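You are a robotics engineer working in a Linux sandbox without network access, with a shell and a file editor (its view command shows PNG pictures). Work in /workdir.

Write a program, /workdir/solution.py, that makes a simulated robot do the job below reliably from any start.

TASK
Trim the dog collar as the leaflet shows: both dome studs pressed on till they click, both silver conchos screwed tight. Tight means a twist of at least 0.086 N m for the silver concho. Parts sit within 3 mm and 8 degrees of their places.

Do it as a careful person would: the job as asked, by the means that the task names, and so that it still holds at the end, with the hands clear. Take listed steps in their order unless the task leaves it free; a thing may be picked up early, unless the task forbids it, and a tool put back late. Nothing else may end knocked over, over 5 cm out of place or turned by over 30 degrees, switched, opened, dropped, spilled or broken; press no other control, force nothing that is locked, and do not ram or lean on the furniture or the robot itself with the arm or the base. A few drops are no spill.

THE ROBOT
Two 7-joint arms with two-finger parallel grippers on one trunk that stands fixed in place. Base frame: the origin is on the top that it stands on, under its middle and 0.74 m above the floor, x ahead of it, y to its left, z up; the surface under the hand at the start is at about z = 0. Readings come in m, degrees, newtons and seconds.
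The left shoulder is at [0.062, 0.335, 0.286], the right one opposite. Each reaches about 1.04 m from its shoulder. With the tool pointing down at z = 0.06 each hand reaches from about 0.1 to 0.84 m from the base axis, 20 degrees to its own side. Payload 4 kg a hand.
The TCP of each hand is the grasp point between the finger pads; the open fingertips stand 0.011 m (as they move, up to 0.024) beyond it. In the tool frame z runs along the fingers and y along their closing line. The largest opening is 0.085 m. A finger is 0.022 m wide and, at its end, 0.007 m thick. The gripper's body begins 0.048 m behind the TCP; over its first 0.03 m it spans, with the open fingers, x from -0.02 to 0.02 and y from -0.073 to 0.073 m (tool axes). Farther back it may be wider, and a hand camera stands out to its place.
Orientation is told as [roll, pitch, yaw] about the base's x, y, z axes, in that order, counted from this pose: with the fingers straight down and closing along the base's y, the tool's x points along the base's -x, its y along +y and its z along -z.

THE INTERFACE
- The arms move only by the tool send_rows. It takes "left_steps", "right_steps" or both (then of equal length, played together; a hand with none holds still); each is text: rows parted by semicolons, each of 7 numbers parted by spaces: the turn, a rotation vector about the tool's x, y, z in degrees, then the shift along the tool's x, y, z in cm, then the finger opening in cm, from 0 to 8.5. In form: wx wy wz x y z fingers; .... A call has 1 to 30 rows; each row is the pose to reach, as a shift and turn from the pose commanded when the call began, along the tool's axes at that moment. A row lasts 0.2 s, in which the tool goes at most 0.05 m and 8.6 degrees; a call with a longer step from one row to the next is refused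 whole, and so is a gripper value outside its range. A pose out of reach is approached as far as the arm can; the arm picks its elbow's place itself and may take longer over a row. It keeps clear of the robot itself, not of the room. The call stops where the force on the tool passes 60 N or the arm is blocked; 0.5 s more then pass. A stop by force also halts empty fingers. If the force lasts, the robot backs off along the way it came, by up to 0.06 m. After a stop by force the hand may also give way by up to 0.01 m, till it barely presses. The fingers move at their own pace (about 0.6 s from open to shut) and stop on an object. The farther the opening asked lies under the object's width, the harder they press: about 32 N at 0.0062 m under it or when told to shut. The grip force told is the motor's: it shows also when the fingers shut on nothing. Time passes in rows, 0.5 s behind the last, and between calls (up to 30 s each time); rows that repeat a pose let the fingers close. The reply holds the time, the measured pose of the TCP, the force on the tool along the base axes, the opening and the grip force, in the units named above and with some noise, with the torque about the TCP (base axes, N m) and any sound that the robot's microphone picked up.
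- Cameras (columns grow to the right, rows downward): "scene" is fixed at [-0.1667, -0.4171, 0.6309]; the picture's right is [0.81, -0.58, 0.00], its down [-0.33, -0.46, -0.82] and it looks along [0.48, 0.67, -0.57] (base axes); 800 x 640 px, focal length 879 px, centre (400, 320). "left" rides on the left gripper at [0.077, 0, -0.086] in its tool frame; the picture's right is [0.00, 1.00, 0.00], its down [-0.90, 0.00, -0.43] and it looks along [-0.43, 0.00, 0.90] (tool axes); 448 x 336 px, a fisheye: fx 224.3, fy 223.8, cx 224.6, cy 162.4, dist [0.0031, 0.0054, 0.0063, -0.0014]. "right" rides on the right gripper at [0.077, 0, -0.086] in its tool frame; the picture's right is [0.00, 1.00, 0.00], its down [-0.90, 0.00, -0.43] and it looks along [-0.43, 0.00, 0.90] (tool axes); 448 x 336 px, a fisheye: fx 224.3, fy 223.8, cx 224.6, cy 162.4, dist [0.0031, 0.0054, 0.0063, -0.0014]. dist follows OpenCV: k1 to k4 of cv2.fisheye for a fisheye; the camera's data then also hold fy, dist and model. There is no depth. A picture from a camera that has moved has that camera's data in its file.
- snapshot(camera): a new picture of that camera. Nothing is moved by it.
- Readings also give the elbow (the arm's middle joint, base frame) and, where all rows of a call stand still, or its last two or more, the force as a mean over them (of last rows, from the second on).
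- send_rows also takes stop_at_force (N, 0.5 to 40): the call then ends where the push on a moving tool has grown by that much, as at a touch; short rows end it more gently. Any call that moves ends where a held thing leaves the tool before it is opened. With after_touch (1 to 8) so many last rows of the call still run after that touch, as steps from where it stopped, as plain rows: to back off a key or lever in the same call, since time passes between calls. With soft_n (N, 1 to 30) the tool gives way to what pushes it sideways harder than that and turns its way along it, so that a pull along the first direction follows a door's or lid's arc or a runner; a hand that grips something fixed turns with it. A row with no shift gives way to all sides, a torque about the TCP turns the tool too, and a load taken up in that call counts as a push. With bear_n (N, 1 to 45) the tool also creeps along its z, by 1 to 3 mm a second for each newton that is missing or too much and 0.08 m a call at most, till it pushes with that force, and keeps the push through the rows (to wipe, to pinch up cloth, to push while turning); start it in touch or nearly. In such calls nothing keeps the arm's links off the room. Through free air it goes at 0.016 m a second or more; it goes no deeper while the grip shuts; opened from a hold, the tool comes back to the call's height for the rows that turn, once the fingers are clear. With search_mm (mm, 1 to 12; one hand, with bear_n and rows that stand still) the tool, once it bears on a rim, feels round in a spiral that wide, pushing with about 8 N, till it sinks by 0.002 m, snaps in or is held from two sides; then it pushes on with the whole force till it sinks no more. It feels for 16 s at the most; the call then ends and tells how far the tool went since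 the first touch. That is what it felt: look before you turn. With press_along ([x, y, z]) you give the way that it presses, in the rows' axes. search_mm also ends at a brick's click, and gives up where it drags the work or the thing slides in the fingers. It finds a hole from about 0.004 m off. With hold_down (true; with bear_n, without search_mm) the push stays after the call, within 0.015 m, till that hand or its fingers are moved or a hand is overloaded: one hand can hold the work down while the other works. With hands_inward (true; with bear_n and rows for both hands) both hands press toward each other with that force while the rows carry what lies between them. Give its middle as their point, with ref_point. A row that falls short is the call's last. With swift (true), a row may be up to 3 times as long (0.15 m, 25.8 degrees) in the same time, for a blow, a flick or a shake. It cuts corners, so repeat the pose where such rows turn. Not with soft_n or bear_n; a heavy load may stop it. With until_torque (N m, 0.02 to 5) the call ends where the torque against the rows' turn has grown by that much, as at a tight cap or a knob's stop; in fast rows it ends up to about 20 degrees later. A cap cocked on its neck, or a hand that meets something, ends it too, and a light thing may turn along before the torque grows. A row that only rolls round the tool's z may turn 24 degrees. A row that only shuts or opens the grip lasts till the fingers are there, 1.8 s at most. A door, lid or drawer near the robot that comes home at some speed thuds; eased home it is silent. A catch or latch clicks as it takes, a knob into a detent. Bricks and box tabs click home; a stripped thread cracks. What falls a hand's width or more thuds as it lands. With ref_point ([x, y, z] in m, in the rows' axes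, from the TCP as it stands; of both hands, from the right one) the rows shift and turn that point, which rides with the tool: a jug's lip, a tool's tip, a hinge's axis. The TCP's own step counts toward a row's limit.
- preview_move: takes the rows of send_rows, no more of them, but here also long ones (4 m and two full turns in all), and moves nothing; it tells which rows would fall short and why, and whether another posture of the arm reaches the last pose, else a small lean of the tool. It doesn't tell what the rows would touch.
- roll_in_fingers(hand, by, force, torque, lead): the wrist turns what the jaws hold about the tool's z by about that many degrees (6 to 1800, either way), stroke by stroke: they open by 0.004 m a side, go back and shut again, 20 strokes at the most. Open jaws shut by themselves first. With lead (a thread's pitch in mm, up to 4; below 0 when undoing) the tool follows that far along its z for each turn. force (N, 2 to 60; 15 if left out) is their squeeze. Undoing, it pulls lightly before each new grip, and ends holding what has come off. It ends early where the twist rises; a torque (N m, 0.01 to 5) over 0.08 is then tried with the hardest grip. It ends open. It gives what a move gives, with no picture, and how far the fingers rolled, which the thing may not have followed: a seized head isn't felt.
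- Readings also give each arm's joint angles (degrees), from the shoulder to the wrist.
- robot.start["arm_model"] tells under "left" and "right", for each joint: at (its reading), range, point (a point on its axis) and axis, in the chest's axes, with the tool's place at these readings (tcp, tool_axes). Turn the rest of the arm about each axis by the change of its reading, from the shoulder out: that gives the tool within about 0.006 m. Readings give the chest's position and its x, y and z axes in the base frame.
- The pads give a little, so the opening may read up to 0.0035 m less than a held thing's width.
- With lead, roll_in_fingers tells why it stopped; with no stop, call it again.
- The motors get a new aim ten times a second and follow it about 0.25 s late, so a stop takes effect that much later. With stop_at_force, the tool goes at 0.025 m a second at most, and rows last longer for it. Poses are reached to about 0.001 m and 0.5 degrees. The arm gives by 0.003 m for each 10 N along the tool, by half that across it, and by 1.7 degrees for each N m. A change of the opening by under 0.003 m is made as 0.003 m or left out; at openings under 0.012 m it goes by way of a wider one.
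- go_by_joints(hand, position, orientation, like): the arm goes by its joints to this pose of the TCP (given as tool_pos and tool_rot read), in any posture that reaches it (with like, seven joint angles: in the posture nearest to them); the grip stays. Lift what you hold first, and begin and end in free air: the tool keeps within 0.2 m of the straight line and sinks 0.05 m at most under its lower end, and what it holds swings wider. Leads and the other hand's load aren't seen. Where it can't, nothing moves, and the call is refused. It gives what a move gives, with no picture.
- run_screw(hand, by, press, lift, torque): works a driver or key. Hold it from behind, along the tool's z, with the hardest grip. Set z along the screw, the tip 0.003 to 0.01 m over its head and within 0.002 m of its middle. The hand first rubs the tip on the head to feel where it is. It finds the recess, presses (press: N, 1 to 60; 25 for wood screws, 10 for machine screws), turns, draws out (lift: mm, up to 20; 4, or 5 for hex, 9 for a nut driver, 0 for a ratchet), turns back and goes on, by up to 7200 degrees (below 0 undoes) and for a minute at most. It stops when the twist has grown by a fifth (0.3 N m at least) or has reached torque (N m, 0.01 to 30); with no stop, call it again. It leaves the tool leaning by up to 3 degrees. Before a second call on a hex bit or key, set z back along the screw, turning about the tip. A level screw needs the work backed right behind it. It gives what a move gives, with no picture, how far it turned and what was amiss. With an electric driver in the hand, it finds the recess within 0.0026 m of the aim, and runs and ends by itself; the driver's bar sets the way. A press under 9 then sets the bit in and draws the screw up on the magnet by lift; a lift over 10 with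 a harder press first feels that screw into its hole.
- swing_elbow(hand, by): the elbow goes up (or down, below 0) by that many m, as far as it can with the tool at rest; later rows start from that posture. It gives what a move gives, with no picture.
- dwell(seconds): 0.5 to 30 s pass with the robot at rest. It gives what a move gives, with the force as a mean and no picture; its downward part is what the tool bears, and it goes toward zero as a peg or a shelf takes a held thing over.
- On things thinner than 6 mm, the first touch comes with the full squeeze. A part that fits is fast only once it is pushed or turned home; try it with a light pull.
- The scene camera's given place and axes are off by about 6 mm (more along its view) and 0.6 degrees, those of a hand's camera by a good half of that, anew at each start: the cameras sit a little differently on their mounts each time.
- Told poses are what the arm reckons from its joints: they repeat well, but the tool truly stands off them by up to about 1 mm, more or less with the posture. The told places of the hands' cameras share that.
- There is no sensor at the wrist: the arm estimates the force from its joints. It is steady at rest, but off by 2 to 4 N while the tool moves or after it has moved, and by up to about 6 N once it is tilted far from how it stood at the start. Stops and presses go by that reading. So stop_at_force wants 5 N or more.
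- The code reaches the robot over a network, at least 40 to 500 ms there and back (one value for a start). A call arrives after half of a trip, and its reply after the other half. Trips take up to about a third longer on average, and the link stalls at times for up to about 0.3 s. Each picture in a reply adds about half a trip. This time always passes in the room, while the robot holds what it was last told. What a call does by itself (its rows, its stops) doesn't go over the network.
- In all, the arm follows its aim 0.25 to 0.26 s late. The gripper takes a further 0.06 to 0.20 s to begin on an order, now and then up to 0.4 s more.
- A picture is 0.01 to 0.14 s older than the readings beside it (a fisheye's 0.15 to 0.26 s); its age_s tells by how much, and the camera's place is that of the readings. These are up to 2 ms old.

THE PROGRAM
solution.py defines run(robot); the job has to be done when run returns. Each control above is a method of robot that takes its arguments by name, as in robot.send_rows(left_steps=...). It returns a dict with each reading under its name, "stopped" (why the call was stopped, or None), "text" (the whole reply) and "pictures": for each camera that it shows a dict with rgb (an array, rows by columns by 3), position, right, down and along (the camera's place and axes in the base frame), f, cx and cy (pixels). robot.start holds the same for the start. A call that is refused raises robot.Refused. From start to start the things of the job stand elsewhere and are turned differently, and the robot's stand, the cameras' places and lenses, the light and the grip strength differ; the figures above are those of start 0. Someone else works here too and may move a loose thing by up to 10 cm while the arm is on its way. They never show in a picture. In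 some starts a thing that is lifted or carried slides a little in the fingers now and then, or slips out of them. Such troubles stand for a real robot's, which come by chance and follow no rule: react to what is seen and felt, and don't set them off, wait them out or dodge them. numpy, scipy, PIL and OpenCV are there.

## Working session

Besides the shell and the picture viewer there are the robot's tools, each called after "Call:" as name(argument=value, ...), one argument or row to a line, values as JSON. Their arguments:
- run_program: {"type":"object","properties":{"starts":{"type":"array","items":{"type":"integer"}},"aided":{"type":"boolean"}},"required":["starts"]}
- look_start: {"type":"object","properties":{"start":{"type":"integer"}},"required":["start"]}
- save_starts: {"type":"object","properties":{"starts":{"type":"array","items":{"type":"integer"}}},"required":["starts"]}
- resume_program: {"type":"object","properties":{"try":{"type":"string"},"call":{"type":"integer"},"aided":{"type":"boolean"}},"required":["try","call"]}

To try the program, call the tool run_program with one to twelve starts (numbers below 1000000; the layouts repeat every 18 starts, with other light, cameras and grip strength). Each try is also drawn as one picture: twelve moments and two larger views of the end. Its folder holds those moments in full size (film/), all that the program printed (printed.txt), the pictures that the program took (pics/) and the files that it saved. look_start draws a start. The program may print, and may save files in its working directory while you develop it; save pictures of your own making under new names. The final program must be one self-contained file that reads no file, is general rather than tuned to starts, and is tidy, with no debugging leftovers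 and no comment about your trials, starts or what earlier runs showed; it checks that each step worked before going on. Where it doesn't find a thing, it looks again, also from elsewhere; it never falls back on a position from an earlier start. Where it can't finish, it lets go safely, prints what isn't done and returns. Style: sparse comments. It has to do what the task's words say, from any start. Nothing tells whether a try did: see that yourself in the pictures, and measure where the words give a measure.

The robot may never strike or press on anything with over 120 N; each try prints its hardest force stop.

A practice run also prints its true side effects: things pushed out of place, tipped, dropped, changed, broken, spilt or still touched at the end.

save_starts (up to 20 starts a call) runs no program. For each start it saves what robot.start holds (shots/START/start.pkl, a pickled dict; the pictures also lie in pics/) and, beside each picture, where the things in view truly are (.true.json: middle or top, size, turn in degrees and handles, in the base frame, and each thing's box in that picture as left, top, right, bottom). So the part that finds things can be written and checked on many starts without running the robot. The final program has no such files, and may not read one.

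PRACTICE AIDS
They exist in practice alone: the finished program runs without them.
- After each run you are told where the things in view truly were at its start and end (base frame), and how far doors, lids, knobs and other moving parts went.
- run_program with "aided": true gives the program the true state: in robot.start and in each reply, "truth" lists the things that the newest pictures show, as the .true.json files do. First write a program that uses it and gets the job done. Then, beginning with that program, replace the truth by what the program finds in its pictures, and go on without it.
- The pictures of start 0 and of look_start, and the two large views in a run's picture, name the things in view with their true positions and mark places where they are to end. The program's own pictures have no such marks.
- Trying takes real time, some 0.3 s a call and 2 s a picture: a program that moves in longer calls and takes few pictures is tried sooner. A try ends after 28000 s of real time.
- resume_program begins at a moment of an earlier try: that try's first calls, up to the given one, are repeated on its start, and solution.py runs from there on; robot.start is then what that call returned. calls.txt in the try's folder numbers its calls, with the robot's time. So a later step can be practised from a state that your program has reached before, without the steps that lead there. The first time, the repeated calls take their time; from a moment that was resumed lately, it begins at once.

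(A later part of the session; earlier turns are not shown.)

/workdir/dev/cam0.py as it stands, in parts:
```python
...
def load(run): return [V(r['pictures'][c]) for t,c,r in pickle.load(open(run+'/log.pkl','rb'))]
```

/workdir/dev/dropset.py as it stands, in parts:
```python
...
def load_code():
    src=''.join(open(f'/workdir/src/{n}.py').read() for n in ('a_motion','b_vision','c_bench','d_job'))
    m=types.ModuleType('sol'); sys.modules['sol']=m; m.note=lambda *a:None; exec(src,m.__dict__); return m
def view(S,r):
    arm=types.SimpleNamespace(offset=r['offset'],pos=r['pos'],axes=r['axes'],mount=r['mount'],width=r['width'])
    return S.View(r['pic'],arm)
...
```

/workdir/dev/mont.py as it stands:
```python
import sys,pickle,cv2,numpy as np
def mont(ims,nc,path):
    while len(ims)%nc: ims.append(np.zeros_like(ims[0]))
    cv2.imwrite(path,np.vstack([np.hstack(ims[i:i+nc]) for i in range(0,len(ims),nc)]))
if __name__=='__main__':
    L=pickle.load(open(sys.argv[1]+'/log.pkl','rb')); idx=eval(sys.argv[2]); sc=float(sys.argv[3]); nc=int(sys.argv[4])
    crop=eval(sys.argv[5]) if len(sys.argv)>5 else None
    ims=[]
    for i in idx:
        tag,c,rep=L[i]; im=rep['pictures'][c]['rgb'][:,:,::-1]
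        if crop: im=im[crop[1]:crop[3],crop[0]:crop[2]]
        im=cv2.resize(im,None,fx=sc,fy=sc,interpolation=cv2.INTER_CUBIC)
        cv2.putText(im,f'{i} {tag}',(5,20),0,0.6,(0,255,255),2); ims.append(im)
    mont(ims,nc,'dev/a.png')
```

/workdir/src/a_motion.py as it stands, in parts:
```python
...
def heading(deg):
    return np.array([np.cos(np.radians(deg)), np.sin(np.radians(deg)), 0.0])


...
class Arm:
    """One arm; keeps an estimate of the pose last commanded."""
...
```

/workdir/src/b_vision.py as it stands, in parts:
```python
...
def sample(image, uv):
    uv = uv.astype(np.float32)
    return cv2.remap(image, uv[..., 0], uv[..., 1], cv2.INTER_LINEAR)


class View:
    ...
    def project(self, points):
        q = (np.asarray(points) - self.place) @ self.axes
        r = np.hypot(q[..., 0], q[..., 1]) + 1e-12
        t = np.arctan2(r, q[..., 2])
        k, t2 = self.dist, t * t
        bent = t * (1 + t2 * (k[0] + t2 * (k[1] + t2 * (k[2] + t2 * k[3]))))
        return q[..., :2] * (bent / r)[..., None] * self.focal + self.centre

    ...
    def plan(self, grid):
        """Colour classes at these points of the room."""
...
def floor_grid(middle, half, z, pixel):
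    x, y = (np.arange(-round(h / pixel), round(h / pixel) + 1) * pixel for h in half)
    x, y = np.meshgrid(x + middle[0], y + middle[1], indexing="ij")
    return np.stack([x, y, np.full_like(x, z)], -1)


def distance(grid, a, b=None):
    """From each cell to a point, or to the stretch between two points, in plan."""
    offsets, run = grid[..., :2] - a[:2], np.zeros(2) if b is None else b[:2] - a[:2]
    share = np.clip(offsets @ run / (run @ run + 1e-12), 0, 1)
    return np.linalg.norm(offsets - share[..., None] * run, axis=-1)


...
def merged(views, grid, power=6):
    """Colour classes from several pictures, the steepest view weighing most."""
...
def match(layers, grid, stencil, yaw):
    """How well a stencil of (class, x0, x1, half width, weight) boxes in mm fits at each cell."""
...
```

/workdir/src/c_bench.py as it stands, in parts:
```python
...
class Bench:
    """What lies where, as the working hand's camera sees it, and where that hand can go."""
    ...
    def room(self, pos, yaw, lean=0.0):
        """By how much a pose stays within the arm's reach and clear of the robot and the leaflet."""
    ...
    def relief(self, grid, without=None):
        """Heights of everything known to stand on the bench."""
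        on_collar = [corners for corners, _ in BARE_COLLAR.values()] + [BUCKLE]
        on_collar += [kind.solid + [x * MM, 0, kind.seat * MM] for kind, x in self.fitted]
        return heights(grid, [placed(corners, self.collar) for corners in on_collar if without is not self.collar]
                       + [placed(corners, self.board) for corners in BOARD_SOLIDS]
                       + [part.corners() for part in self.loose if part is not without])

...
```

```bash
cd /workdir && head -40 runs/040_start301/notes.txt | cut -c1-200; echo; head -8 runs/040_start307/notes.txt | cut -c1-200; echo; grep -B6 -A3 TROUBLE runs/040_start306/notes.txt | cut -c1-200; echo; grep -B6 -A8 TROUBLE runs/040_start304/notes.txt | cut -c1-200; cat dev/vm.py
```

```text
#8 v1 t14 survey 0.67 [292.0 140.0 0 -97.5] 0.51 [406.0 92.0 0 -88.5]
#12 v1 t26 bench [339.0 16.0 0] -0.81
#28 v9 t50 ends [0.28, 0.86]
#28 v9 t50 mount [-0.04 1.29 6.25] [-0.35 -0.27 0.22] 0.22 [293.7 114.4 0 82.1] [413.4 90.3 0 -88.4] [1.23 0.84 0.19 0.14]
#28 v9 t50 place -0.19 rosette [0.0, 0.0, 0.92, 0.0]
#28 v9 t50 place -0.13 concho [0.0, 0.0, 0.0, 0.63]
#28 v9 t50 place -0.0745 stud [0.1, 0.9, 0.0, 0.0]
#28 v9 t50 place 0.0025 plate [0.88, -0.0, 0.0, 0.0]
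#28 v9 t50 place 0.0795 stud [0.07, 0.9, 0.0, 0.0]
#28 v9 t50 place 0.14 rosette [0.0, -0.0, 0.93, 0.0]
#28 v9 t50 place 0.20 concho [0.0, 0.0, 0.0, 1.73]
#30 v10 t56 part plate 0.0091 [0.44] [290.7 107.6 4.6 64.0] [-3.02 -6.8 0 -18.1]
#30 v10 t56 aim 0.0000 0.92 {'strap': 0.88, ('post', -27.0): 1.0, ('post', 27.0): 0.67} [0.24 -0.8 0 0.09]
#33 v11 t62 part plate 0.45 [1.0] [412.3 87.2 17.0 -88.3] [-1.11 -0.63 0 0.12]
#36 v12 t65 hover 91.69 0.0000 22.00 0.0000 False 0.98 [0.17 0.91]
#42 v12 t73 grip [0.15 0.18 21.7] 0.0220 37.90 [0.17 0.19 0.12]
#46 v12 t81 TROUBLE the right arm fell short (stopped in row 11 (right hand): the held thing left the tool; the commanded pose is now the measured one)
#54 v14 t93 survey 0.65 [296.0 138.0 0 -97.5] 0.58 [408.0 90.0 0 -88.5]
#70 v22 t119 ends [0.24, 0.87]
#70 v22 t119 mount [-0.04 1.29 6.25] [-0.35 -0.27 0.22] 0.14 [293.5 114.3 0 82.2] [413.2 90.1 0 -88.3] [0.38 1.44 0.24 0.18]
#70 v22 t119 place -0.19 rosette [0.0, -0.0, 0.92, 0.0]
#70 v22 t119 place -0.13 concho [0.0, 0.0, 0.0, 0.58]
#70 v22 t119 place -0.0745 stud [0.1, 0.91, 0.0, 0.0]
#70 v22 t119 place 0.0025 plate [0.0, 0.0, 0.0, 0.0]
#70 v22 t119 place 0.0795 stud [0.09, 0.9, 0.0, 0.0]
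#70 v22 t119 place 0.14 rosette [0.0, 0.0, 0.92, 0.0]
#70 v22 t119 place 0.20 concho [0.0, 0.0, 0.0, 1.63]
#70 v22 t119 seek plate 0.78 [318.0 110.1 4.4 -110.0]
#72 v23 t125 part plate 0.26 [0.47] [296.7 108.4 4.6 110.4] [3.24 -5.88 0 28.2]
#72 v23 t125 aim 0.0000 0.90 {'strap': 0.84, ('post', -27.0): 1.0, ('post', 27.0): 0.58} [0.27 -0.75 0 0.01]
#80 v27 t137 lies [(0.456, 0, 0), (0.5, 15, -15), (0.499, 15, 345), (0.499, 17, 345), (0.468, 5, 15)]
#80 v27 t137 study plate 4 0.96 0.50 [317.6 109.2 4.45 65.0] 15 -15 
#80 v27 t137 TROUBLE the plate cannot be gripped where it lies
#88 v29 t152 survey 0.65 [296.0 138.0 0 -97.5] 0.58 [410.0 90.0 0 -88.5]
#104 v37 t178 ends [0.29, 0.88]
#104 v37 t178 mount [-0.04 1.29 6.25] [-0.35 -0.27 0.22] 0.17 [293.5 114.4 0 82.2] [413.1 90.2 0 -88.4] [0.47 0.65 0.27 0.18]
#104 v37 t178 place -0.19 rosette [0.0, 0.0, 0.92, 0.0]
#104 v37 t178 place -0.13 concho [0.0, 0.0, 0.0, 0.48]
#104 v37 t178 place -0.0745 stud [0.1, 0.92, 0.0, 0.0]
#104 v37 t178 place 0.0025 plate [0.0, 0.0, 0.0, 0.0]

#8 v1 t14 survey 0.45 [178.0 370.0 0 -90.0] 0.52 [256.0 296.0 0 -90.0]
#8 v1 t14 TROUBLE there is no bare spot on the bench
#14 v3 t23 survey 0.46 [178.0 370.0 0 -90.0] 0.51 [254.0 296.0 0 -90.0]
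#14 v3 t23 TROUBLE there is no bare spot on the bench
#20 v5 t32 survey 0.47 [178.0 370.0 0 -90.0] 0.52 [256.0 296.0 0 -90.0]
#20 v5 t32 TROUBLE there is no bare spot on the bench
#26 v7 t40 survey 0.46 [178.0 370.0 0 -90.0] 0.52 [254.0 296.0 0 -90.0]
#26 v7 t40 TROUBLE there is no bare spot on the bench

#28 v9 t53 shift [25.0 0 0] 0.0222 0.0252
#30 v10 t59 unmoved 0.99 [0.4 0.06 0.31 0.02]
#35 v10 t66 slid [215.7 180.6 0 98.8] 0.0226 
#38 v11 t71 part plate 0.0086 [0.59] [214.8 173.9 4.6 79.8] [-0.91 -6.67 0 -19.1]
#38 v11 t71 aim 0.0000 0.98 {'strap': 0.92, ('post', -27.0): 1.0, ('post', 27.0): 1.0} [-0.76 -0.1 0 -0.05]
#41 v12 t78 part plate 0.57 [0.81] [383.1 75.9 17.0 -90.8] [-0.6 7.21 0 0.02]
#41 v12 t78 TROUBLE the plate is not on its peg
#49 v14 t94 survey 0.63 [210.0 206.0 0 -81.0] 0.51 [380.0 72.0 0 -91.0]
#65 v22 t122 ends [0.34, 0.88]
#65 v22 t122 mount [0.3 -3.54 -5.15] [-0.11 0.01 -0.05] 0.19 [214.3 180.4 0 98.9] [383.7 71.6 0 -90.9] [0.83 1.13 0.33 0.28]

#309 v40 t597 stroke 0.06 48 g17 F7   ['heard: snap']
#312 v40 t605 stroke 0.22 54 g19 F4   ['heard: snap']
#317 v40 t616 screwed [0.24, 0.0, 0.14, 0.06, 0.22] -0.83
#318 v40 t619 FITTED concho 76.00 
#320 v41 t621 part concho 0.14 [0.45] [213.1 340.8 8.5 -81.7] [-2.97 -0.09 0 0]
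#320 v41 t621 aim -76.00 0.56 {'strap': 0.57, ('rosette', -76.0): 0.28} [1.87 2.22 0 -0.83]
#320 v41 t621 TROUBLE the collar is not as it was
#327 v43 t633 survey 0.51 [232.0 266.0 0 -84.5] 0.73 [350.0 266.0 0 -87.0]
#343 v51 t663 ends [0.92, 0.38]
#343 v51 t663 mount [0.11 -1.93 2.05] [-0.46 -0.2 0.19] 0.17 [231.3 266.2 0 -84.7] [351.9 266.5 0 -86.7] [0.76 8.95 0.23 0.27]
#343 v51 t663 shows plate 0.62
#343 v51 t663 shows rosette 0.13
#343 v51 t663 shows rosette 0.49
#343 v51 t663 place -0.19 plate [0.0, 0.0, 0.0, 0.0]
#343 v51 t663 place -0.13 concho [0.0, 0.0, 0.0, 0.94]
import sys,pickle,cv2,numpy as np
sys.path.insert(0,'/workdir/dev')
from mont import mont
if __name__=='__main__':
    ims=[]
    sc=float(sys.argv[3]); nc=int(sys.argv[4]); crop=eval(sys.argv[5]) if len(sys.argv)>5 else None
    for r in sys.argv[1].split(','):
        L=pickle.load(open(f'/workdir/runs/{r}/views.pkl','rb'))
        sel=eval(sys.argv[2],{'L':L,'n':len(L)})
        for i in sel:
            im=L[i]['pic']['rgb'][:,:,::-1]
            if crop: im=im[crop[1]:crop[3],crop[0]:crop[2]]
            im=cv2.resize(im,None,fx=sc,fy=sc,interpolation=cv2.INTER_CUBIC if sc>=1 else cv2.INTER_AREA)
            cv2.putText(im,f"{i} {L[i]['tag']}",(3,14),0,0.45,(0,255,255),1); ims.append(im)
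    mont(ims,nc,'/workdir/dev/a.png')
```

View /workdir/runs/040_start301/film.png

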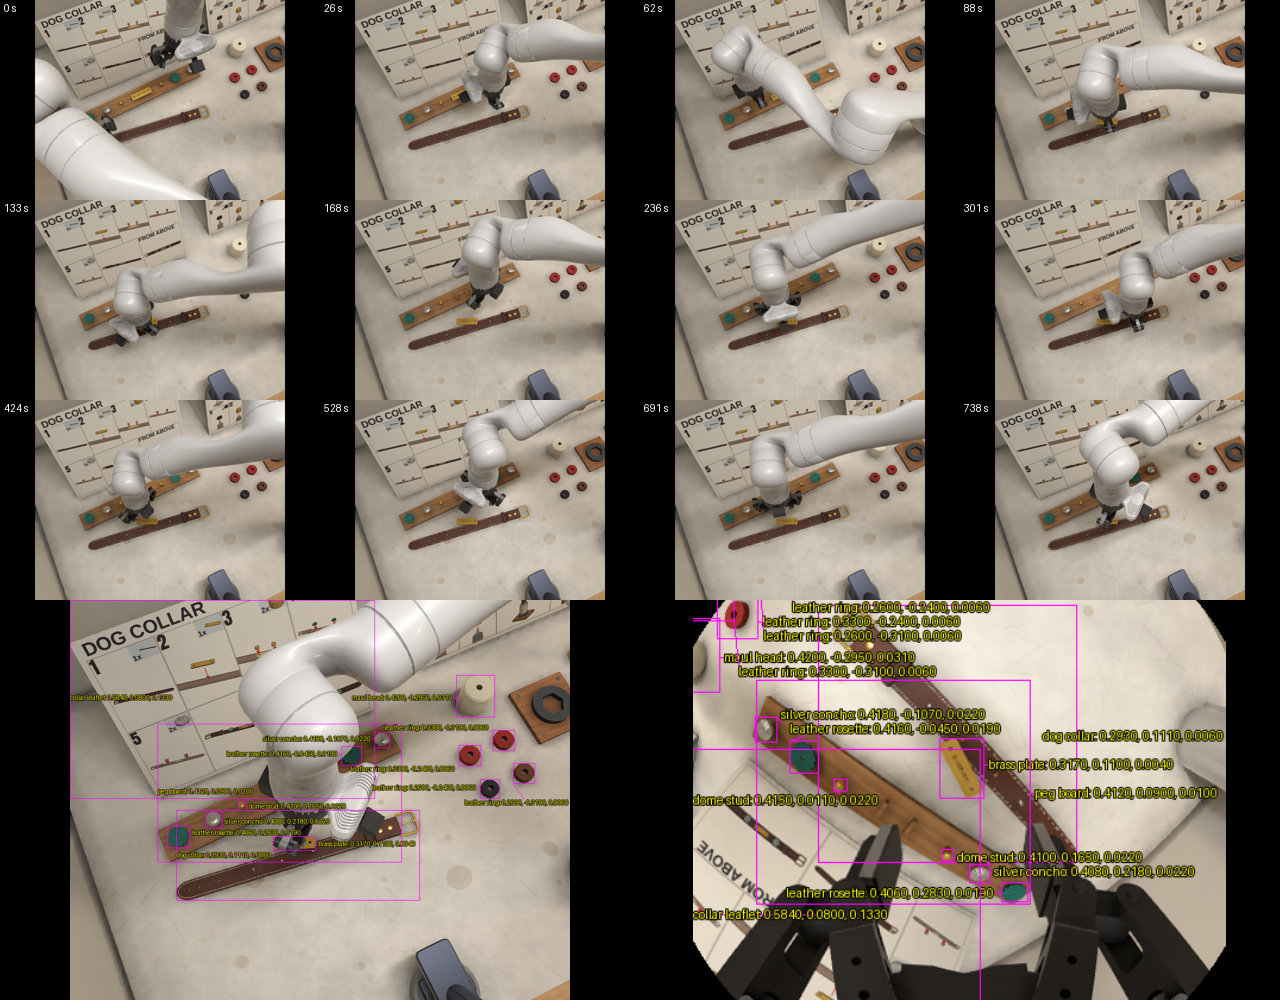

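```bash
cd /workdir && python3 dev/vm.py 040_start301 "[24,25,26,27]" 1.4 2 && cp dev/a.png dev/b.png && python3 dev/vm.py 040_start307 "[0,1]" 1.4 2 && grep study runs/040_start301/notes.txt | cut -c1-150
```

```text
#80 v27 t137 study plate 4 0.96 0.50 [317.6 109.2 4.45 65.0] 15 -15 
#114 v42 t196 study plate 4 0.97 0.50 [317.6 109.4 4.5 65.0] 15 345 
#148 v57 t254 study plate 4 0.96 0.49 [317.4 109.1 4.1 65.0] 10 -7 
#182 v72 t313 study plate 4 0.96 0.49 [317.4 109.3 4.1 65.0] 10 0 
#216 v87 t372 study plate 4 0.96 0.49 [317.4 109.4 3.7 66.0] 10 -7 
#250 v102 t431 study plate 4 0.97 0.49 [317.6 109.3 4.05 65.0] 10 -7 
#284 v117 t490 study plate 4 0.97 0.50 [317.8 109.6 4.5 65.0] 15 -7 
#318 v132 t549 study plate 4 0.96 0.50 [317.8 109.7 4.5 65.0] 15 -7 
#352 v147 t608 study plate 4 0.97 0.50 [317.4 109.0 4.5 65.0] 17 345 
#386 v162 t667 study plate 4 0.96 0.50 [317.4 109.4 3.65 65.0] 10 0 
#420 v177 t726 study plate 4 0.96 0.50 [317.0 109.6 3.7 65.0] 10 0 
```

View /workdir/dev/b.png

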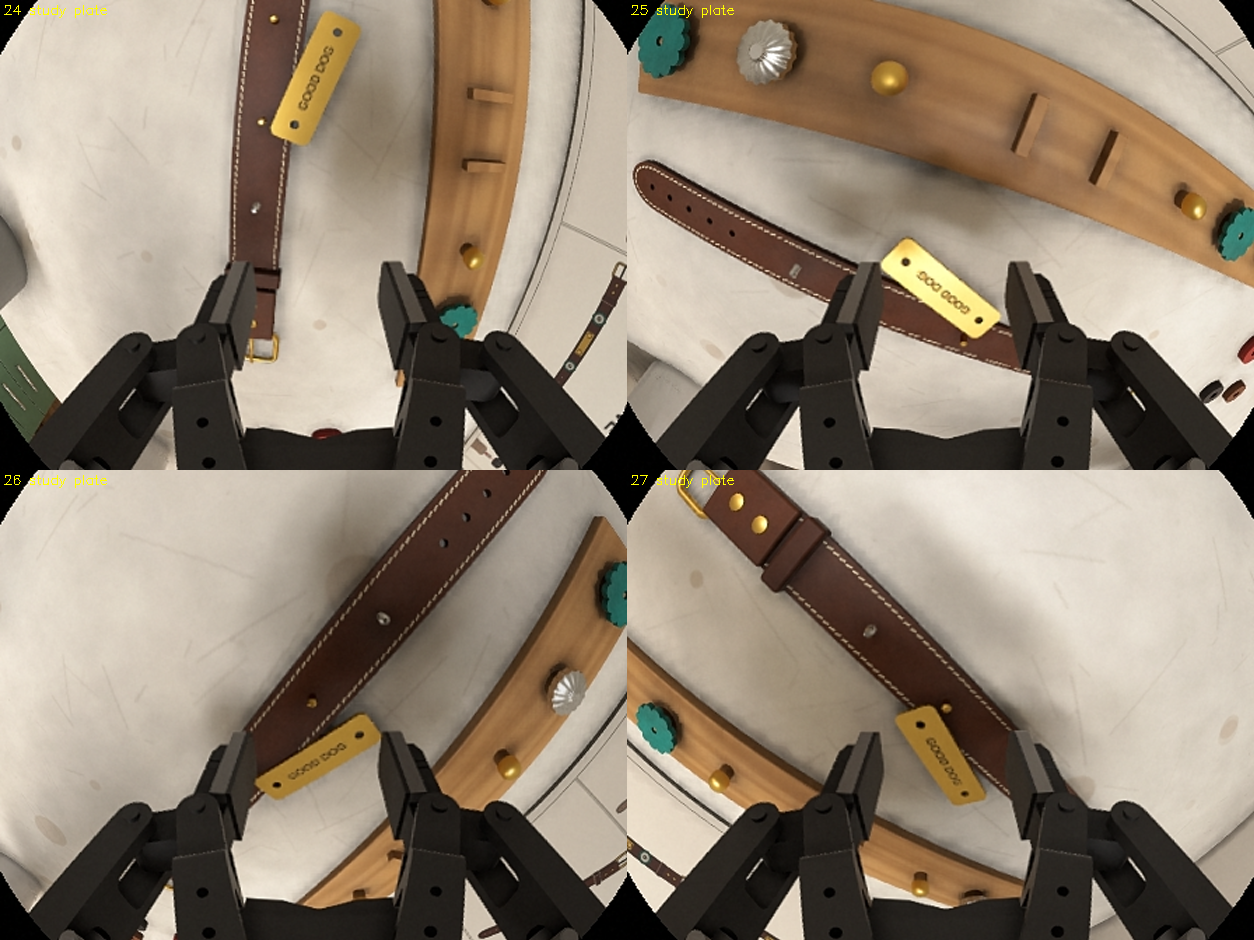

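View /workdir/dev/a.png

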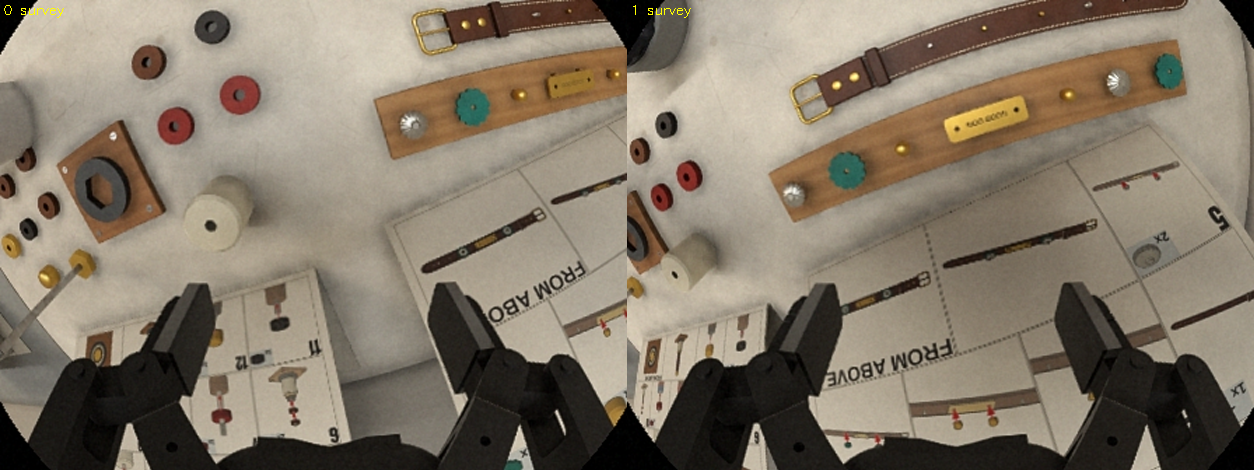

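```bash
cd /workdir && ls dev shots shots/0 shots/0/pics 2>/dev/null | head -80; python3 -c "
import json,glob
f=sorted(glob.glob('shots/0/pics/*scene*.true.json'))[0]
print(json.dumps(json.load(open(f)))[:3000])"
```

```text
dev:
a.png
axis.py
b.png
cal13.npz
calls.py
cam0.py
dropset.py
kin.py
lib0.py
m_left0.png
m_left1.png
m_right0.png
m_right1.png
m_scene0.png
m_scene1.png
model.py
mont.py
off.py
over.py
ref.pkl
slips.py
src_v1
strokes.py
sum.py
t1.py
t10.py
t11.py
t12.py
t13.py
t2.py
t3.py
t4.py
t5.py
t6.py
t7.py
t8.py
t9.py
t_axis.py
t_con.py
t_list.py
t_list2.py
t_ov.py
t_ros.py
t_seek.py
vm.py
yaws.py

shots:
0
1
10
11
12
13
14
15
16
17
2
3
4
5
6
7
8
9

shots/0:
pics
start.pkl

shots/0/pics:
000_left.json
000_left.png
000_left.true.json
000_right.json
000_right.png
000_right.true.json
000_scene.json
{"time_s": 0.0, "things": [{"name": "dog collar", "centre": [0.193, 0.177, 0.006], "size": [0.425, 0.046, 0.014], "yaw": 99.0, "tilt": 0, "foot_top_z": [-0.001, 0.013], "box": [236, 358, 525, 569]}, {"name": "brass plate", "centre": [0.385, 0.069, 0.018], "size": [0.072, 0.022, 0.002], "yaw": -91.0, "tilt": 0, "foot_top_z": [0.017, 0.02], "box": [537, 398, 596, 442]}, {"name": "leather rosette", "centre": [0.388, 0.264, 0.019], "size": [0.036, 0.036, 0.004], "yaw": -91.0, "tilt": 0, "foot_top_z": [0.017, 0.021], "box": [439, 323, 469, 343]}, {"name": "leather rosette", "centre": [0.383, -0.064, 0.019], "size": [0.036, 0.036, 0.004], "yaw": -91.0, "tilt": 0, "foot_top_z": [0.017, 0.021], "box": [643, 478, 682, 509]}, {"name": "silver concho", "centre": [0.387, 0.199, 0.022], "size": [0.023, 0.023, 0.011], "yaw": 89.0, "tilt": 0, "foot_top_z": [0.017, 0.028], "box": [477, 350, 500, 367]}, {"name": "dome stud", "centre": [0.386, 0.146, 0.022], "size": [0.013, 0.013, 0.01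], "yaw": 89.0, "tilt": 0, "foot_top_z": [0.017, 0.027], "box": [512, 374, 524, 387]}, {"name": "silver concho", "centre": [0.382, -0.126, 0.022], "size": [0.023, 0.023, 0.011], "yaw": 89.0, "tilt": 0, "foot_top_z": [0.017, 0.028], "box": [699, 520, 731, 546]}, {"name": "dome stud", "centre": [0.383, -0.008, 0.022], "size": [0.013, 0.013, 0.01], "yaw": 89.0, "tilt": 0, "foot_top_z": [0.017, 0.027], "box": [612, 451, 626, 466]}, {"name": "peg board", "centre": [0.385, 0.071, 0.01], "size": [0.445, 0.06, 0.02], "yaw": -91.0, "tilt": 0, "foot_top_z": [0.0, 0.02], "box": [420, 321, 755, 580]}, {"name": "collar leaflet", "centre": [0.571, 0.16, 0.133], "size": [0.42, 0.193, 0.265], "yaw": -90.0, "tilt": 0, "foot_top_z": [0.0, 0.265], "box": [456, 73, 755, 459]}, {"name": "leather ring", "centre": [0.33, -0.24, 0.006], "size": [0.036, 0.036, 0.011], "yaw": -90.0, "tilt": 0, "foot_top_z": [0.0, 0.011]}, {"name": "leather ring", "centre": [0.26, -0.24, 0.006], "size": [0.031, 0.031, 0.011], "yaw": -90.0, "tilt": 0, "foot_top_z": [0.0, 0.011]}, {"name": "maul head", "centre": [0.42, -0.295, 0.031], "size": [0.054, 0.054, 0.062], "yaw": -90.0, "tilt": 0, "foot_top_z": [0.0, 0.062]}, {"name": "leather ring", "centre": [0.33, -0.31, 0.006], "size": [0.036, 0.036, 0.011], "yaw": -90.0, "tilt": 0, "foot_top_z": [0.0, 0.011]}, {"name": "leather ring", "centre": [0.26, -0.31, 0.006], "size": [0.034, 0.034, 0.011], "yaw": -90.0, "tilt": 0, "foot_top_z": [0.0, 0.011]}]}
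```

View /workdir/start0/pics/000_right.png

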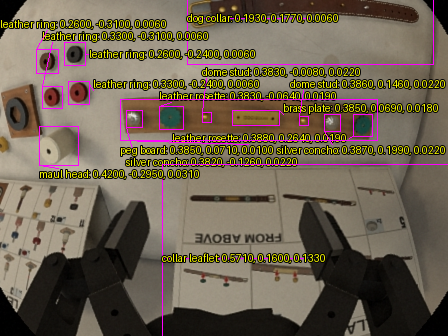

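```bash
cd /workdir && cat dev/off.py; cat dev/dropset.py | head -40; cat src/t_drop.py; cat src/t_fault.py; cat test.sh; grep -E "hover|study|TROUBLE" runs/040_start304/notes.txt runs/040_start309/notes.txt | cut -c1-150
```

```text
import sys,pickle,types,time
sys.path.insert(0,'/workdir/dev')
from mont import mont
exec(open('/workdir/src/a_motion.py').read()); exec(open('/workdir/src/b_vision.py').read())
note=lambda *a:None
np.set_printoptions(precision=2,suppress=True,linewidth=170)
def views(run,mount=None):
    L=pickle.load(open(f'/workdir/runs/{run}/views.pkl','rb')); out=[]
    for l in L:
        v=View(l['pic'],types.SimpleNamespace(offset=l.get('offset',np.zeros(3)),pos=l['pos'],axes=l['axes'],width=l['width'],mount=l['mount'] if mount is None else mount)); v.tag=l['tag']; v.truth=l['truth']; v.rgb=l['pic']['rgb']; v.n=l['n']; out.append(v)
    return out
def draw(fit,sc=2):
    v=fit.view; im=cv2.resize(v.rgb[:,:,::-1],None,fx=sc,fy=sc,interpolation=cv2.INTER_CUBIC)
    m=cv2.resize(v.clear,None,fx=sc,fy=sc,interpolation=cv2.INTER_NEAREST); im[m<.5,0]=120
    for name,(c,s) in fit.solids.items():
        P,_=v.outline(placed(c,fit.pose))
        for p in v.project(P): cv2.circle(im,tuple(np.round((p+.5)*sc-.5).astype(int)),0,(0,0,255),-1)
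    for l,n,uv,_ in fit.found:
        for p in uv: cv2.circle(im,tuple(np.round((p+.5)*sc-.5).astype(int)),0,(0,255,0),-1)
    return im
def mm(p): return np.r_[np.array(p[:3])*1e3,p[3:]]
import sys,pickle,types,numpy as np,cv2
sys.path.insert(0,'/workdir/dev')
def load_code():
    src=''.join(open(f'/workdir/src/{n}.py').read() for n in ('a_motion','b_vision','c_bench','d_job'))
    m=types.ModuleType('sol'); sys.modules['sol']=m; m.note=lambda *a:None; exec(src,m.__dict__); return m
def view(S,r):
    arm=types.SimpleNamespace(offset=r['offset'],pos=r['pos'],axes=r['axes'],mount=r['mount'],width=r['width'])
    return S.View(r['pic'],arm)
def rounds(runs=('032_start104','032_start107','032_start113')):
    for run in runs:
        V=pickle.load(open(f'/workdir/runs/{run}/views.pkl','rb'))
        for k,R in enumerate(pickle.load(open(f'/workdir/runs/{run}/rounds.pkl','rb'))):
            yield run,k,R,V
if __name__=='__main__':
    from mont import mont
    S=load_code(); ims=[]; seen=set()
    for run,k,R,V in rounds():
        for name,t,idx in R['items']:
            key=(tuple(t['centre']),t['tilt'])
            if name in sys.argv[1].split(',') and key not in seen and t['tilt']>3:
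                seen.add(key)
                for j in range(3):
                    if j>=len(idx): ims.append(np.zeros((168,168,3),np.uint8)); continue
                    v=view(S,V[idx[j]]); u=np.round(v.project(np.array(t['centre']))).astype(int)
                    im=cv2.getRectSubPix(V[idx[j]]['pic']['rgb'][:,:,::-1].copy(),(56,56),(float(u[0]),float(u[1])))
                    im=cv2.resize(im,None,fx=3,fy=3,interpolation=cv2.INTER_CUBIC)
                    if j==0: cv2.putText(im,f"{run[-3:]}.{k} {t['tilt']}",(3,12),0,0.45,(0,0,255),1)
                    ims.append(im)
    mont(ims,9,'/workdir/dev/a.png')

def run(robot):
    robot = Spy(robot); ROBOT.append(robot)
    job = Job(robot); arm, bench = job.arm, job.bench
    job.idle.park()
    bench.look_round()
    rng = np.random.default_rng(int(bench.collar[0] * 1e6))
    parts = list(bench.loose); S = []; rounds = []
    def update(part, near):
        for k in range(3):
            try: bench.look_down_on(at(near, 0.0) + rng.normal(0, .04 * k, 3) * [1, 1, 0], -90., .06)
            except Trouble: continue
            ts = [t for t in robot.truth if t['name'].endswith(part.kind.name)
                  and all(o is part or o.kind is not part.kind or distance(o.pose, np.array(t['centre'])) > .004 for o in parts)]
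            if ts:
                t = min(ts, key=lambda t: distance(np.array(t['centre']), near))
                part.pose = np.r_[t['centre'][:2], t['centre'][2] - part.kind.height * MM / 2, t['yaw']]; part.t = t
                return True
        return False
    def drop(part):
        kind = part.kind
        bench.loose = parts; bench.rest(part)
        place, yaw, lean = job.plan_grip(part)
        bench.travel(at(place, .06), yaw, lean, (kind.width + 13) * MM); arm.go(place + 3 * MM * UP); arm.lower(arm.pos[2] - place[2] + (2 * MM if kind in (PLATE, ROSETTE) else 0))
        arm.fingers(0.0)
        near = part.pose[:3]
        if arm.width > 5 * MM:
            arm.rise(.075)
            where = rng.choice(5)
            s = rng.uniform(-.13, .13)
            side = np.sign((bench.collar - bench.board)[:3] @ heading(bench.board[3] + 90))
            if where <= 1: near = placed([s, side * rng.uniform(.015, .042), 0], bench.board)
            elif where == 2: near = placed([s, rng.uniform(-.03, .03), 0], bench.collar)
            else: near = bench.free_spot(bench.views, placed([s, side * .07, 0], bench.board), -90.)
            yaw = rng.uniform(-130, -50)
            lean = 0. if kind in (PLATE, ROSETTE) else rng.choice([0, 0, 30, 50, 60])
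            tip = at(near, .028 + .011 * np.sin(np.radians(lean)))
            pos = tip - finger_reach(arm.width) * tool_axes(yaw, lean)[:, 2]
            arm.go(at(pos, .075), yaw, 0.); arm.go(pos, yaw, lean)
            arm.fingers(arm.width + .012)
        else:
            arm.rise(arm.pos[2] + .003); arm.fingers(.04)
        arm.rise(.09); arm.go(arm.aim, lean=0.)
        update(part, near)
    try:
        for r in range(4):
            for part in parts:
                for _ in range(1 if part.kind in (PLATE, ROSETTE) else 1 + (r + 1) % 2):
                    try: drop(part)
                    except Trouble as e:
                        note('T', e)
                        for _ in range(2):
                            try: arm.rise(.09); arm.fingers(.05); arm.go(arm.aim, lean=0.)
                            except Trouble: pass
                        update(part, part.pose[:3])
            a = len(LOG)
            try: bench.survey(); 
            except Trouble: pass
            bench.close_views()
            truth = {t['name']: t for v in LOG[a:] for t in v['truth']}
            b = len(LOG); items = []
            for part in parts:
                if not update(part, part.pose[:3]): continue
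                c = len(LOG); p = part.pose[:3] + rng.normal(0, .002, 3)
                try:
                    bench.look_down_on(p, -90., .06)
                    for yaw in (-200., -110., -20., 70.):
                        pos = at(p - .038 * heading(yaw), .055)
                        if bench.room(pos, yaw) > 0 and pos[0] - .1 * heading(yaw)[0] < bench.back_edge:
                            arm.go(pos, yaw, 0.); arm.look()
                except Trouble as e: note('T', e)
                arm.rise(.09)
                items.append((part.kind.name, part.t, list(range(c, len(LOG)))))
            rounds.append(dict(views=list(range(a, b)), items=items, collar=bench.collar, board=bench.board, truth=truth, back_edge=bench.back_edge))
            print(' '.join(f"{n[:2]}{t['tilt']}" for n, t, _ in items))
    finally:
        _pk.dump(rounds, open('rounds.pkl', 'wb'))
        dump()

_carry, _bring = Job.carry, Job.bring_over
FAULT = dict(rng=None, n={})
def bring(self, x):
    arm, bench, hold = self.arm, self.bench, self.hold
    if FAULT['rng'] is None: FAULT['rng'] = np.random.default_rng(int(bench.collar[0] * 1e7))
    rng, key = FAULT['rng'], (hold.kind.name, x)
    FAULT['n'][key] = FAULT['n'].get(key, 0) + 1
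    if FAULT['n'][key] == 1 and rng.random() < P_DROP[hold.kind.name]:
        f = rng.choice([rng.uniform(0, 1), rng.uniform(0, 1), rng.uniform(0.1, .45), 1.0])
        point = self.foot() + f * (bench.on_collar(x) - self.foot()) + rng.normal(0, .002, 3)
        self.carry(point, arm.yaw if f < .9 or hold.kind is not PLATE else wrap(bench.collar[3] - hold.twist))
        lean = rng.choice([0, 50, 62]) if hold.kind.domed and .1 < f < .9 else 0
        pos = at(point - tool_axes(-90., lean) @ hold.foot, arm.pos[2] + .004)
        if lean and bench.room(pos, -90., lean) > 0 and point[1] > bench.board[1] - .14: arm.go(pos, -90., lean)
        arm.fingers((hold.grip.width + 10) * MM); arm.fingers(0.0)
        note('INJECT', key, f, lean, self.foot())
        arm.rise(.07); arm.go(arm.aim, lean=0.)
        raise Trouble('injected')
    return _bring(self, x)
Job.bring_over = bring
P_DROP = dict(plate=1, stud=1, rosette=.6, concho=1)
Job.screw_tight = lambda self, x: note('top', self.feel_top(CONCHO, x) * 1e3)
#!/bin/bash
cd /workdir; cat src/a_motion.py src/b_vision.py src/c_bench.py src/d_job.py src/dbg.py dev/model.py src/${1:-t_x}.py > solution.py; python3 -c "import ast;ast.parse(open('solution.py').read())"
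runs/040_start304/notes.txt:#43 v13 t83 hover -86.80 0.0000 22.00 0.0000 False 1.00 [0.08 -0.41]
runs/040_start304/notes.txt:#81 v18 t147 hover -86.72 0.0000 13.00 0.0001 False 1.00 [0.1 -0.09]
runs/040_start304/notes.txt:#122 v23 t216 hover -86.72 6.00 13.00 0.0001 False 0.93 [-0.04 -0.72]
runs/040_start304/notes.txt:#157 v28 t275 hover -86.72 0.0000 36.00 0.0000 False 0.99 [0.44 0.25]
runs/040_start304/notes.txt:#189 v33 t328 hover -101.72 24.00 36.00 0.0000 False 1.00 [0.21 -0.03]
runs/040_start304/notes.txt:#221 v38 t383 hover -86.72 0.0000 22.50 0.0001 False 1.00 [0.56 -2.15]
runs/040_start304/notes.txt:#320 v41 t621 TROUBLE the collar is not as it was
runs/040_start304/notes.txt:#352 v54 t682 study concho 2 0.79 0.47 [344.0 394.6 17.0 -86.7] 0 0 
runs/040_start304/notes.txt:#361 v56 t701 hover -86.72 14.00 22.50 0.0001 False 0.92 [0.43 -0.55]
runs/040_start309/notes.txt:#35 v12 t62 hover -83.89 0.0000 22.00 0.0000 False 1.00 [0.64 -1.38]
runs/040_start309/notes.txt:#66 v17 t108 hover -83.78 0.0000 13.00 0.0001 False 0.84 [0.93 -0.37]
runs/040_start309/notes.txt:#101 v22 t160 hover -83.78 0.0000 13.00 0.0001 False 0.94 [0.3 -1.34]
runs/040_start309/notes.txt:#137 v27 t216 hover -83.78 0.0000 36.00 0.0000 False 1.00 [0.17 -0.35]
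runs/040_start309/notes.txt:#168 v32 t262 hover -98.78 10.00 36.00 0.0000 False 1.00 [-0.15 -0.24]
runs/040_start309/notes.txt:#206 v37 t322 hover -83.78 0.0000 22.50 0.0001 False 0.95 [0.1 -2.74]
runs/040_start309/notes.txt:#312 v42 t550 hover -83.78 0.0000 22.50 0.0001 False 0.96 [0.29 -1.78]
runs/040_start309/notes.txt:#321 v42 t563 TROUBLE the right arm fell short (stopped in row 8 (right hand): the held thing left the tool; the commanded
runs/040_start309/notes.txt:#355 v57 t621 study concho 4 0.57 0.35 [252.2 170.5 0.8 -90.0] 0 0 
runs/040_start309/notes.txt:#361 v59 t632 hover -23.69 0.0000 22.50 0.0001 False 0.86 [0.32 0.48]
```

```bash
cd /workdir && cat > dev/t_spot.py <<'E'
import sys,pickle,types,numpy as np,cv2
sys.path.insert(0,'/workdir/dev')
from dropset import load_code, view
from mont import mont
S=load_code()
def bench_for(run,collar,board):
    V=pickle.load(open(f'/workdir/runs/{run}/views.pkl','rb'))
    C=pickle.load(open(f'/workdir/runs/{run}/calls.pkl','rb'))
    st=pickle.load(open('/workdir/shots/1/start.pkl','rb'))
    rob=types.SimpleNamespace(start=st)
    b=S.Bench(S.Arm(rob,'right'),S.Arm(rob,'left'))
    b.collar,b.board=np.array(collar),np.array(board); b.back_edge=board[0]+.08
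    return b,V
if __name__=='__main__':
    b,V=bench_for('040_start307',[.178,.370,0,-90.],[.256,.296,0,-90.])
    views=[view(S,v) for v in V[:2]]
    near=.5*(b.collar+b.board)
    grid=S.floor_grid(near,(.3,.3),0.,2e-3)
    L=S.merged(views,grid); bare=L['bench']*(b.relief(grid)==0)
    m=S.match({'bare':bare},grid,[('bare',-44,44,34,1.)],-90.)
    m2=S.match({'bare':bare},grid,[('bare',-20,20,30,1.)],-90.)
    ok=np.array([[0.09<c[0]<b.back_edge-.08 and b.room(c+.025*S.UP,-90.)>.015 for c in row[::3]] for row in grid[::3]])
    ok=cv2.resize(ok.astype(np.float32),bare.shape[::-1],interpolation=0)
    lim=(grid[...,1]>b.board[1]-.14)
    f=lambda a:cv2.resize(np.uint8(np.clip(a,0,1)*255),None,fx=1.4,fy=1.4)
    ims=[np.dstack([f(L['grey'])]*3),np.dstack([f(bare)]*3),np.dstack([f(ok*lim),f(m>.96),f(ok*.6)]),np.dstack([f(ok*lim),f(m2>.96),f(ok*.6)])]
    print((m*ok*lim).max(),(m*ok).max(),(m2*ok*lim).max())
    mont(ims,2,'/workdir/dev/a.png')
E
python3 dev/t_spot.py; grep -h " bench " runs/0*_start{1,19,16,304}/notes.txt | sort | uniq | head
```

```text
0.9230185932016645 1.0000000000000018 0.9754282633463558
#11 v1 t25 bench [278.0 335.0 0] -0.33
#11 v1 t26 bench [277.0 338.0 0] -0.31
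#11 v1 t27 bench [118.0 154.0 0] -0.41
#12 v1 t28 bench [275.0 329.0 0] 0.17grep: runs/0*_start19/notes.txt: No such file or directory
```

View /workdir/dev/a.png

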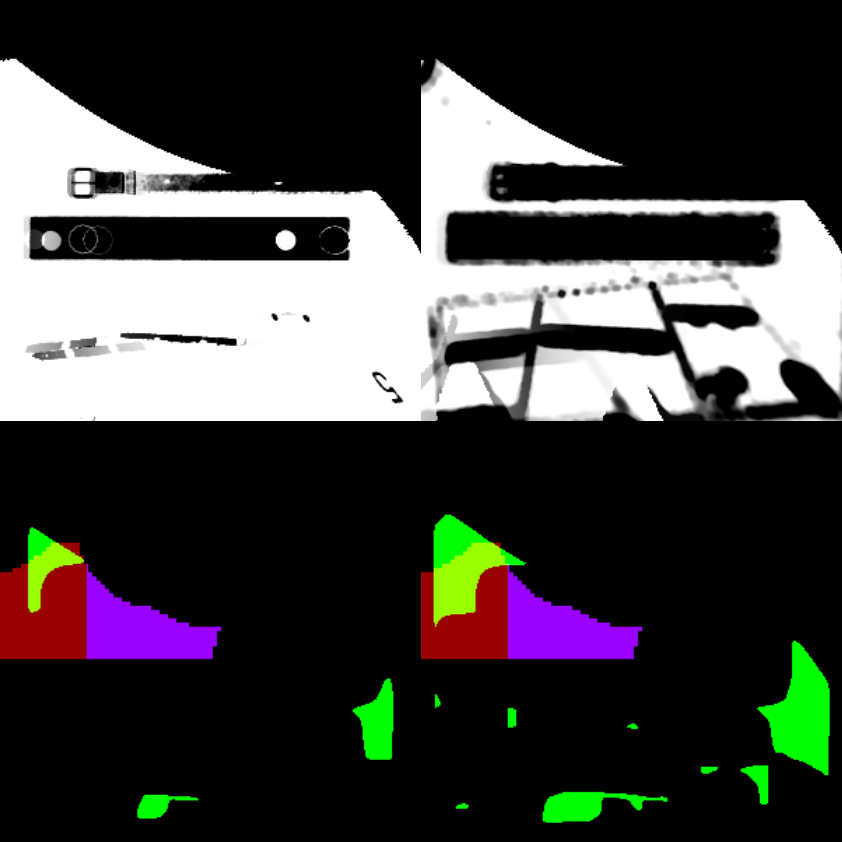

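```bash
cd /workdir && cat > dev/t_lobe.py <<'E'
import sys,pickle,re,numpy as np,cv2,glob
sys.path.insert(0,'/workdir/dev')
from dropset import load_code, view
from mont import mont
S=load_code(); ims=[]
for run in sorted(glob.glob('/workdir/runs/039_*')):
    V=pickle.load(open(run+'/views.pkl','rb'))
    for l in open(run+'/notes.txt'):
        m=re.search(r' v(\d+) \S+ part rosette (\S+) \[(\S+)\] \[(.*?)\]',l)
        if m and float(m[2])>.6:
            r=V[int(m[1])]; v=view(S,r); p=np.array([float(x) for x in m[4].split()]); p[:3]*=1e-3
            t=min([t for t in r['truth'] if 'rosette' in t['name']],key=lambda t:S.distance(np.array(t['centre']),p))
            a=np.arange(0,360,3.)
            ring=np.array([[p[:3]+[0,0,.004]+R*1e-3*S.heading(x) for x in a] for R in (16.,17.,18.)])
            L=v.plan(ring); teal=L['teal'].mean(0)
            F=np.fft.rfft(teal-teal.mean())/len(a); n=np.argmax(abs(F[6:]))+6
            ph=-np.degrees(np.angle(F[12]))/12
            print(run[-3:],r['tag'],n,abs(F[12]).round(3),'phase-true',round((ph-t['yaw']+15)%30-15,1))
            if len(ims)<6:
                g=S.floor_grid(p,(.025,.025),p[2]+.004,.00025); ims.append(S.sample(r['pic']['rgb'][:,:,::-1].copy(),v.project(g)))
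mont(ims,6,'/workdir/dev/a.png')
E
python3 dev/t_lobe.py
```

```text
200 look rosette 12 0.141 phase-true -0.1
200 place rosette 12 0.12 phase-true 0.3
200 look rosette 12 0.144 phase-true -0.2
200 place rosette 12 0.121 phase-true 0.5
201 look rosette 12 0.136 phase-true 0.3
201 place rosette 12 0.121 phase-true 0.1
201 look rosette 12 0.12 phase-true 0.4
201 place rosette 12 0.107 phase-true 0.4
202 look rosette 12 0.136 phase-true 0.4
202 place rosette 12 0.126 phase-true 0.3
202 look rosette 12 0.149 phase-true 0.4
202 place rosette 12 0.124 phase-true 0.2
203 look rosette 12 0.135 phase-true -0.1
203 place rosette 12 0.096 phase-true 0.1
203 look rosette 12 0.127 phase-true -0.1
203 place rosette 12 0.102 phase-true 0.6
204 look rosette 12 0.136 phase-true 0.1
204 place rosette 12 0.122 phase-true -0.1
204 look rosette 12 0.147 phase-true -0.0
204 place rosette 12 0.128 phase-true -0.2
205 look rosette 12 0.132 phase-true 0.2
205 place rosette 12 0.116 phase-true -0.3
205 look rosette 12 0.15 phase-true 0.2
205 place rosette 12 0.124 phase-true -0.0
206 look rosette 12 0.133 phase-true 0.1
206 place rosette 12 0.12 phase-true 0.3
206 look rosette 12 0.144 phase-true -0.1
206 place rosette 12 0.126 phase-true 0.3
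207 look rosette 12 0.136 phase-true 0.3
207 place rosette 12 0.114 phase-true -0.0
207 look rosette 12 0.127 phase-true 0.3
207 place rosette 12 0.107 phase-true 0.1
```

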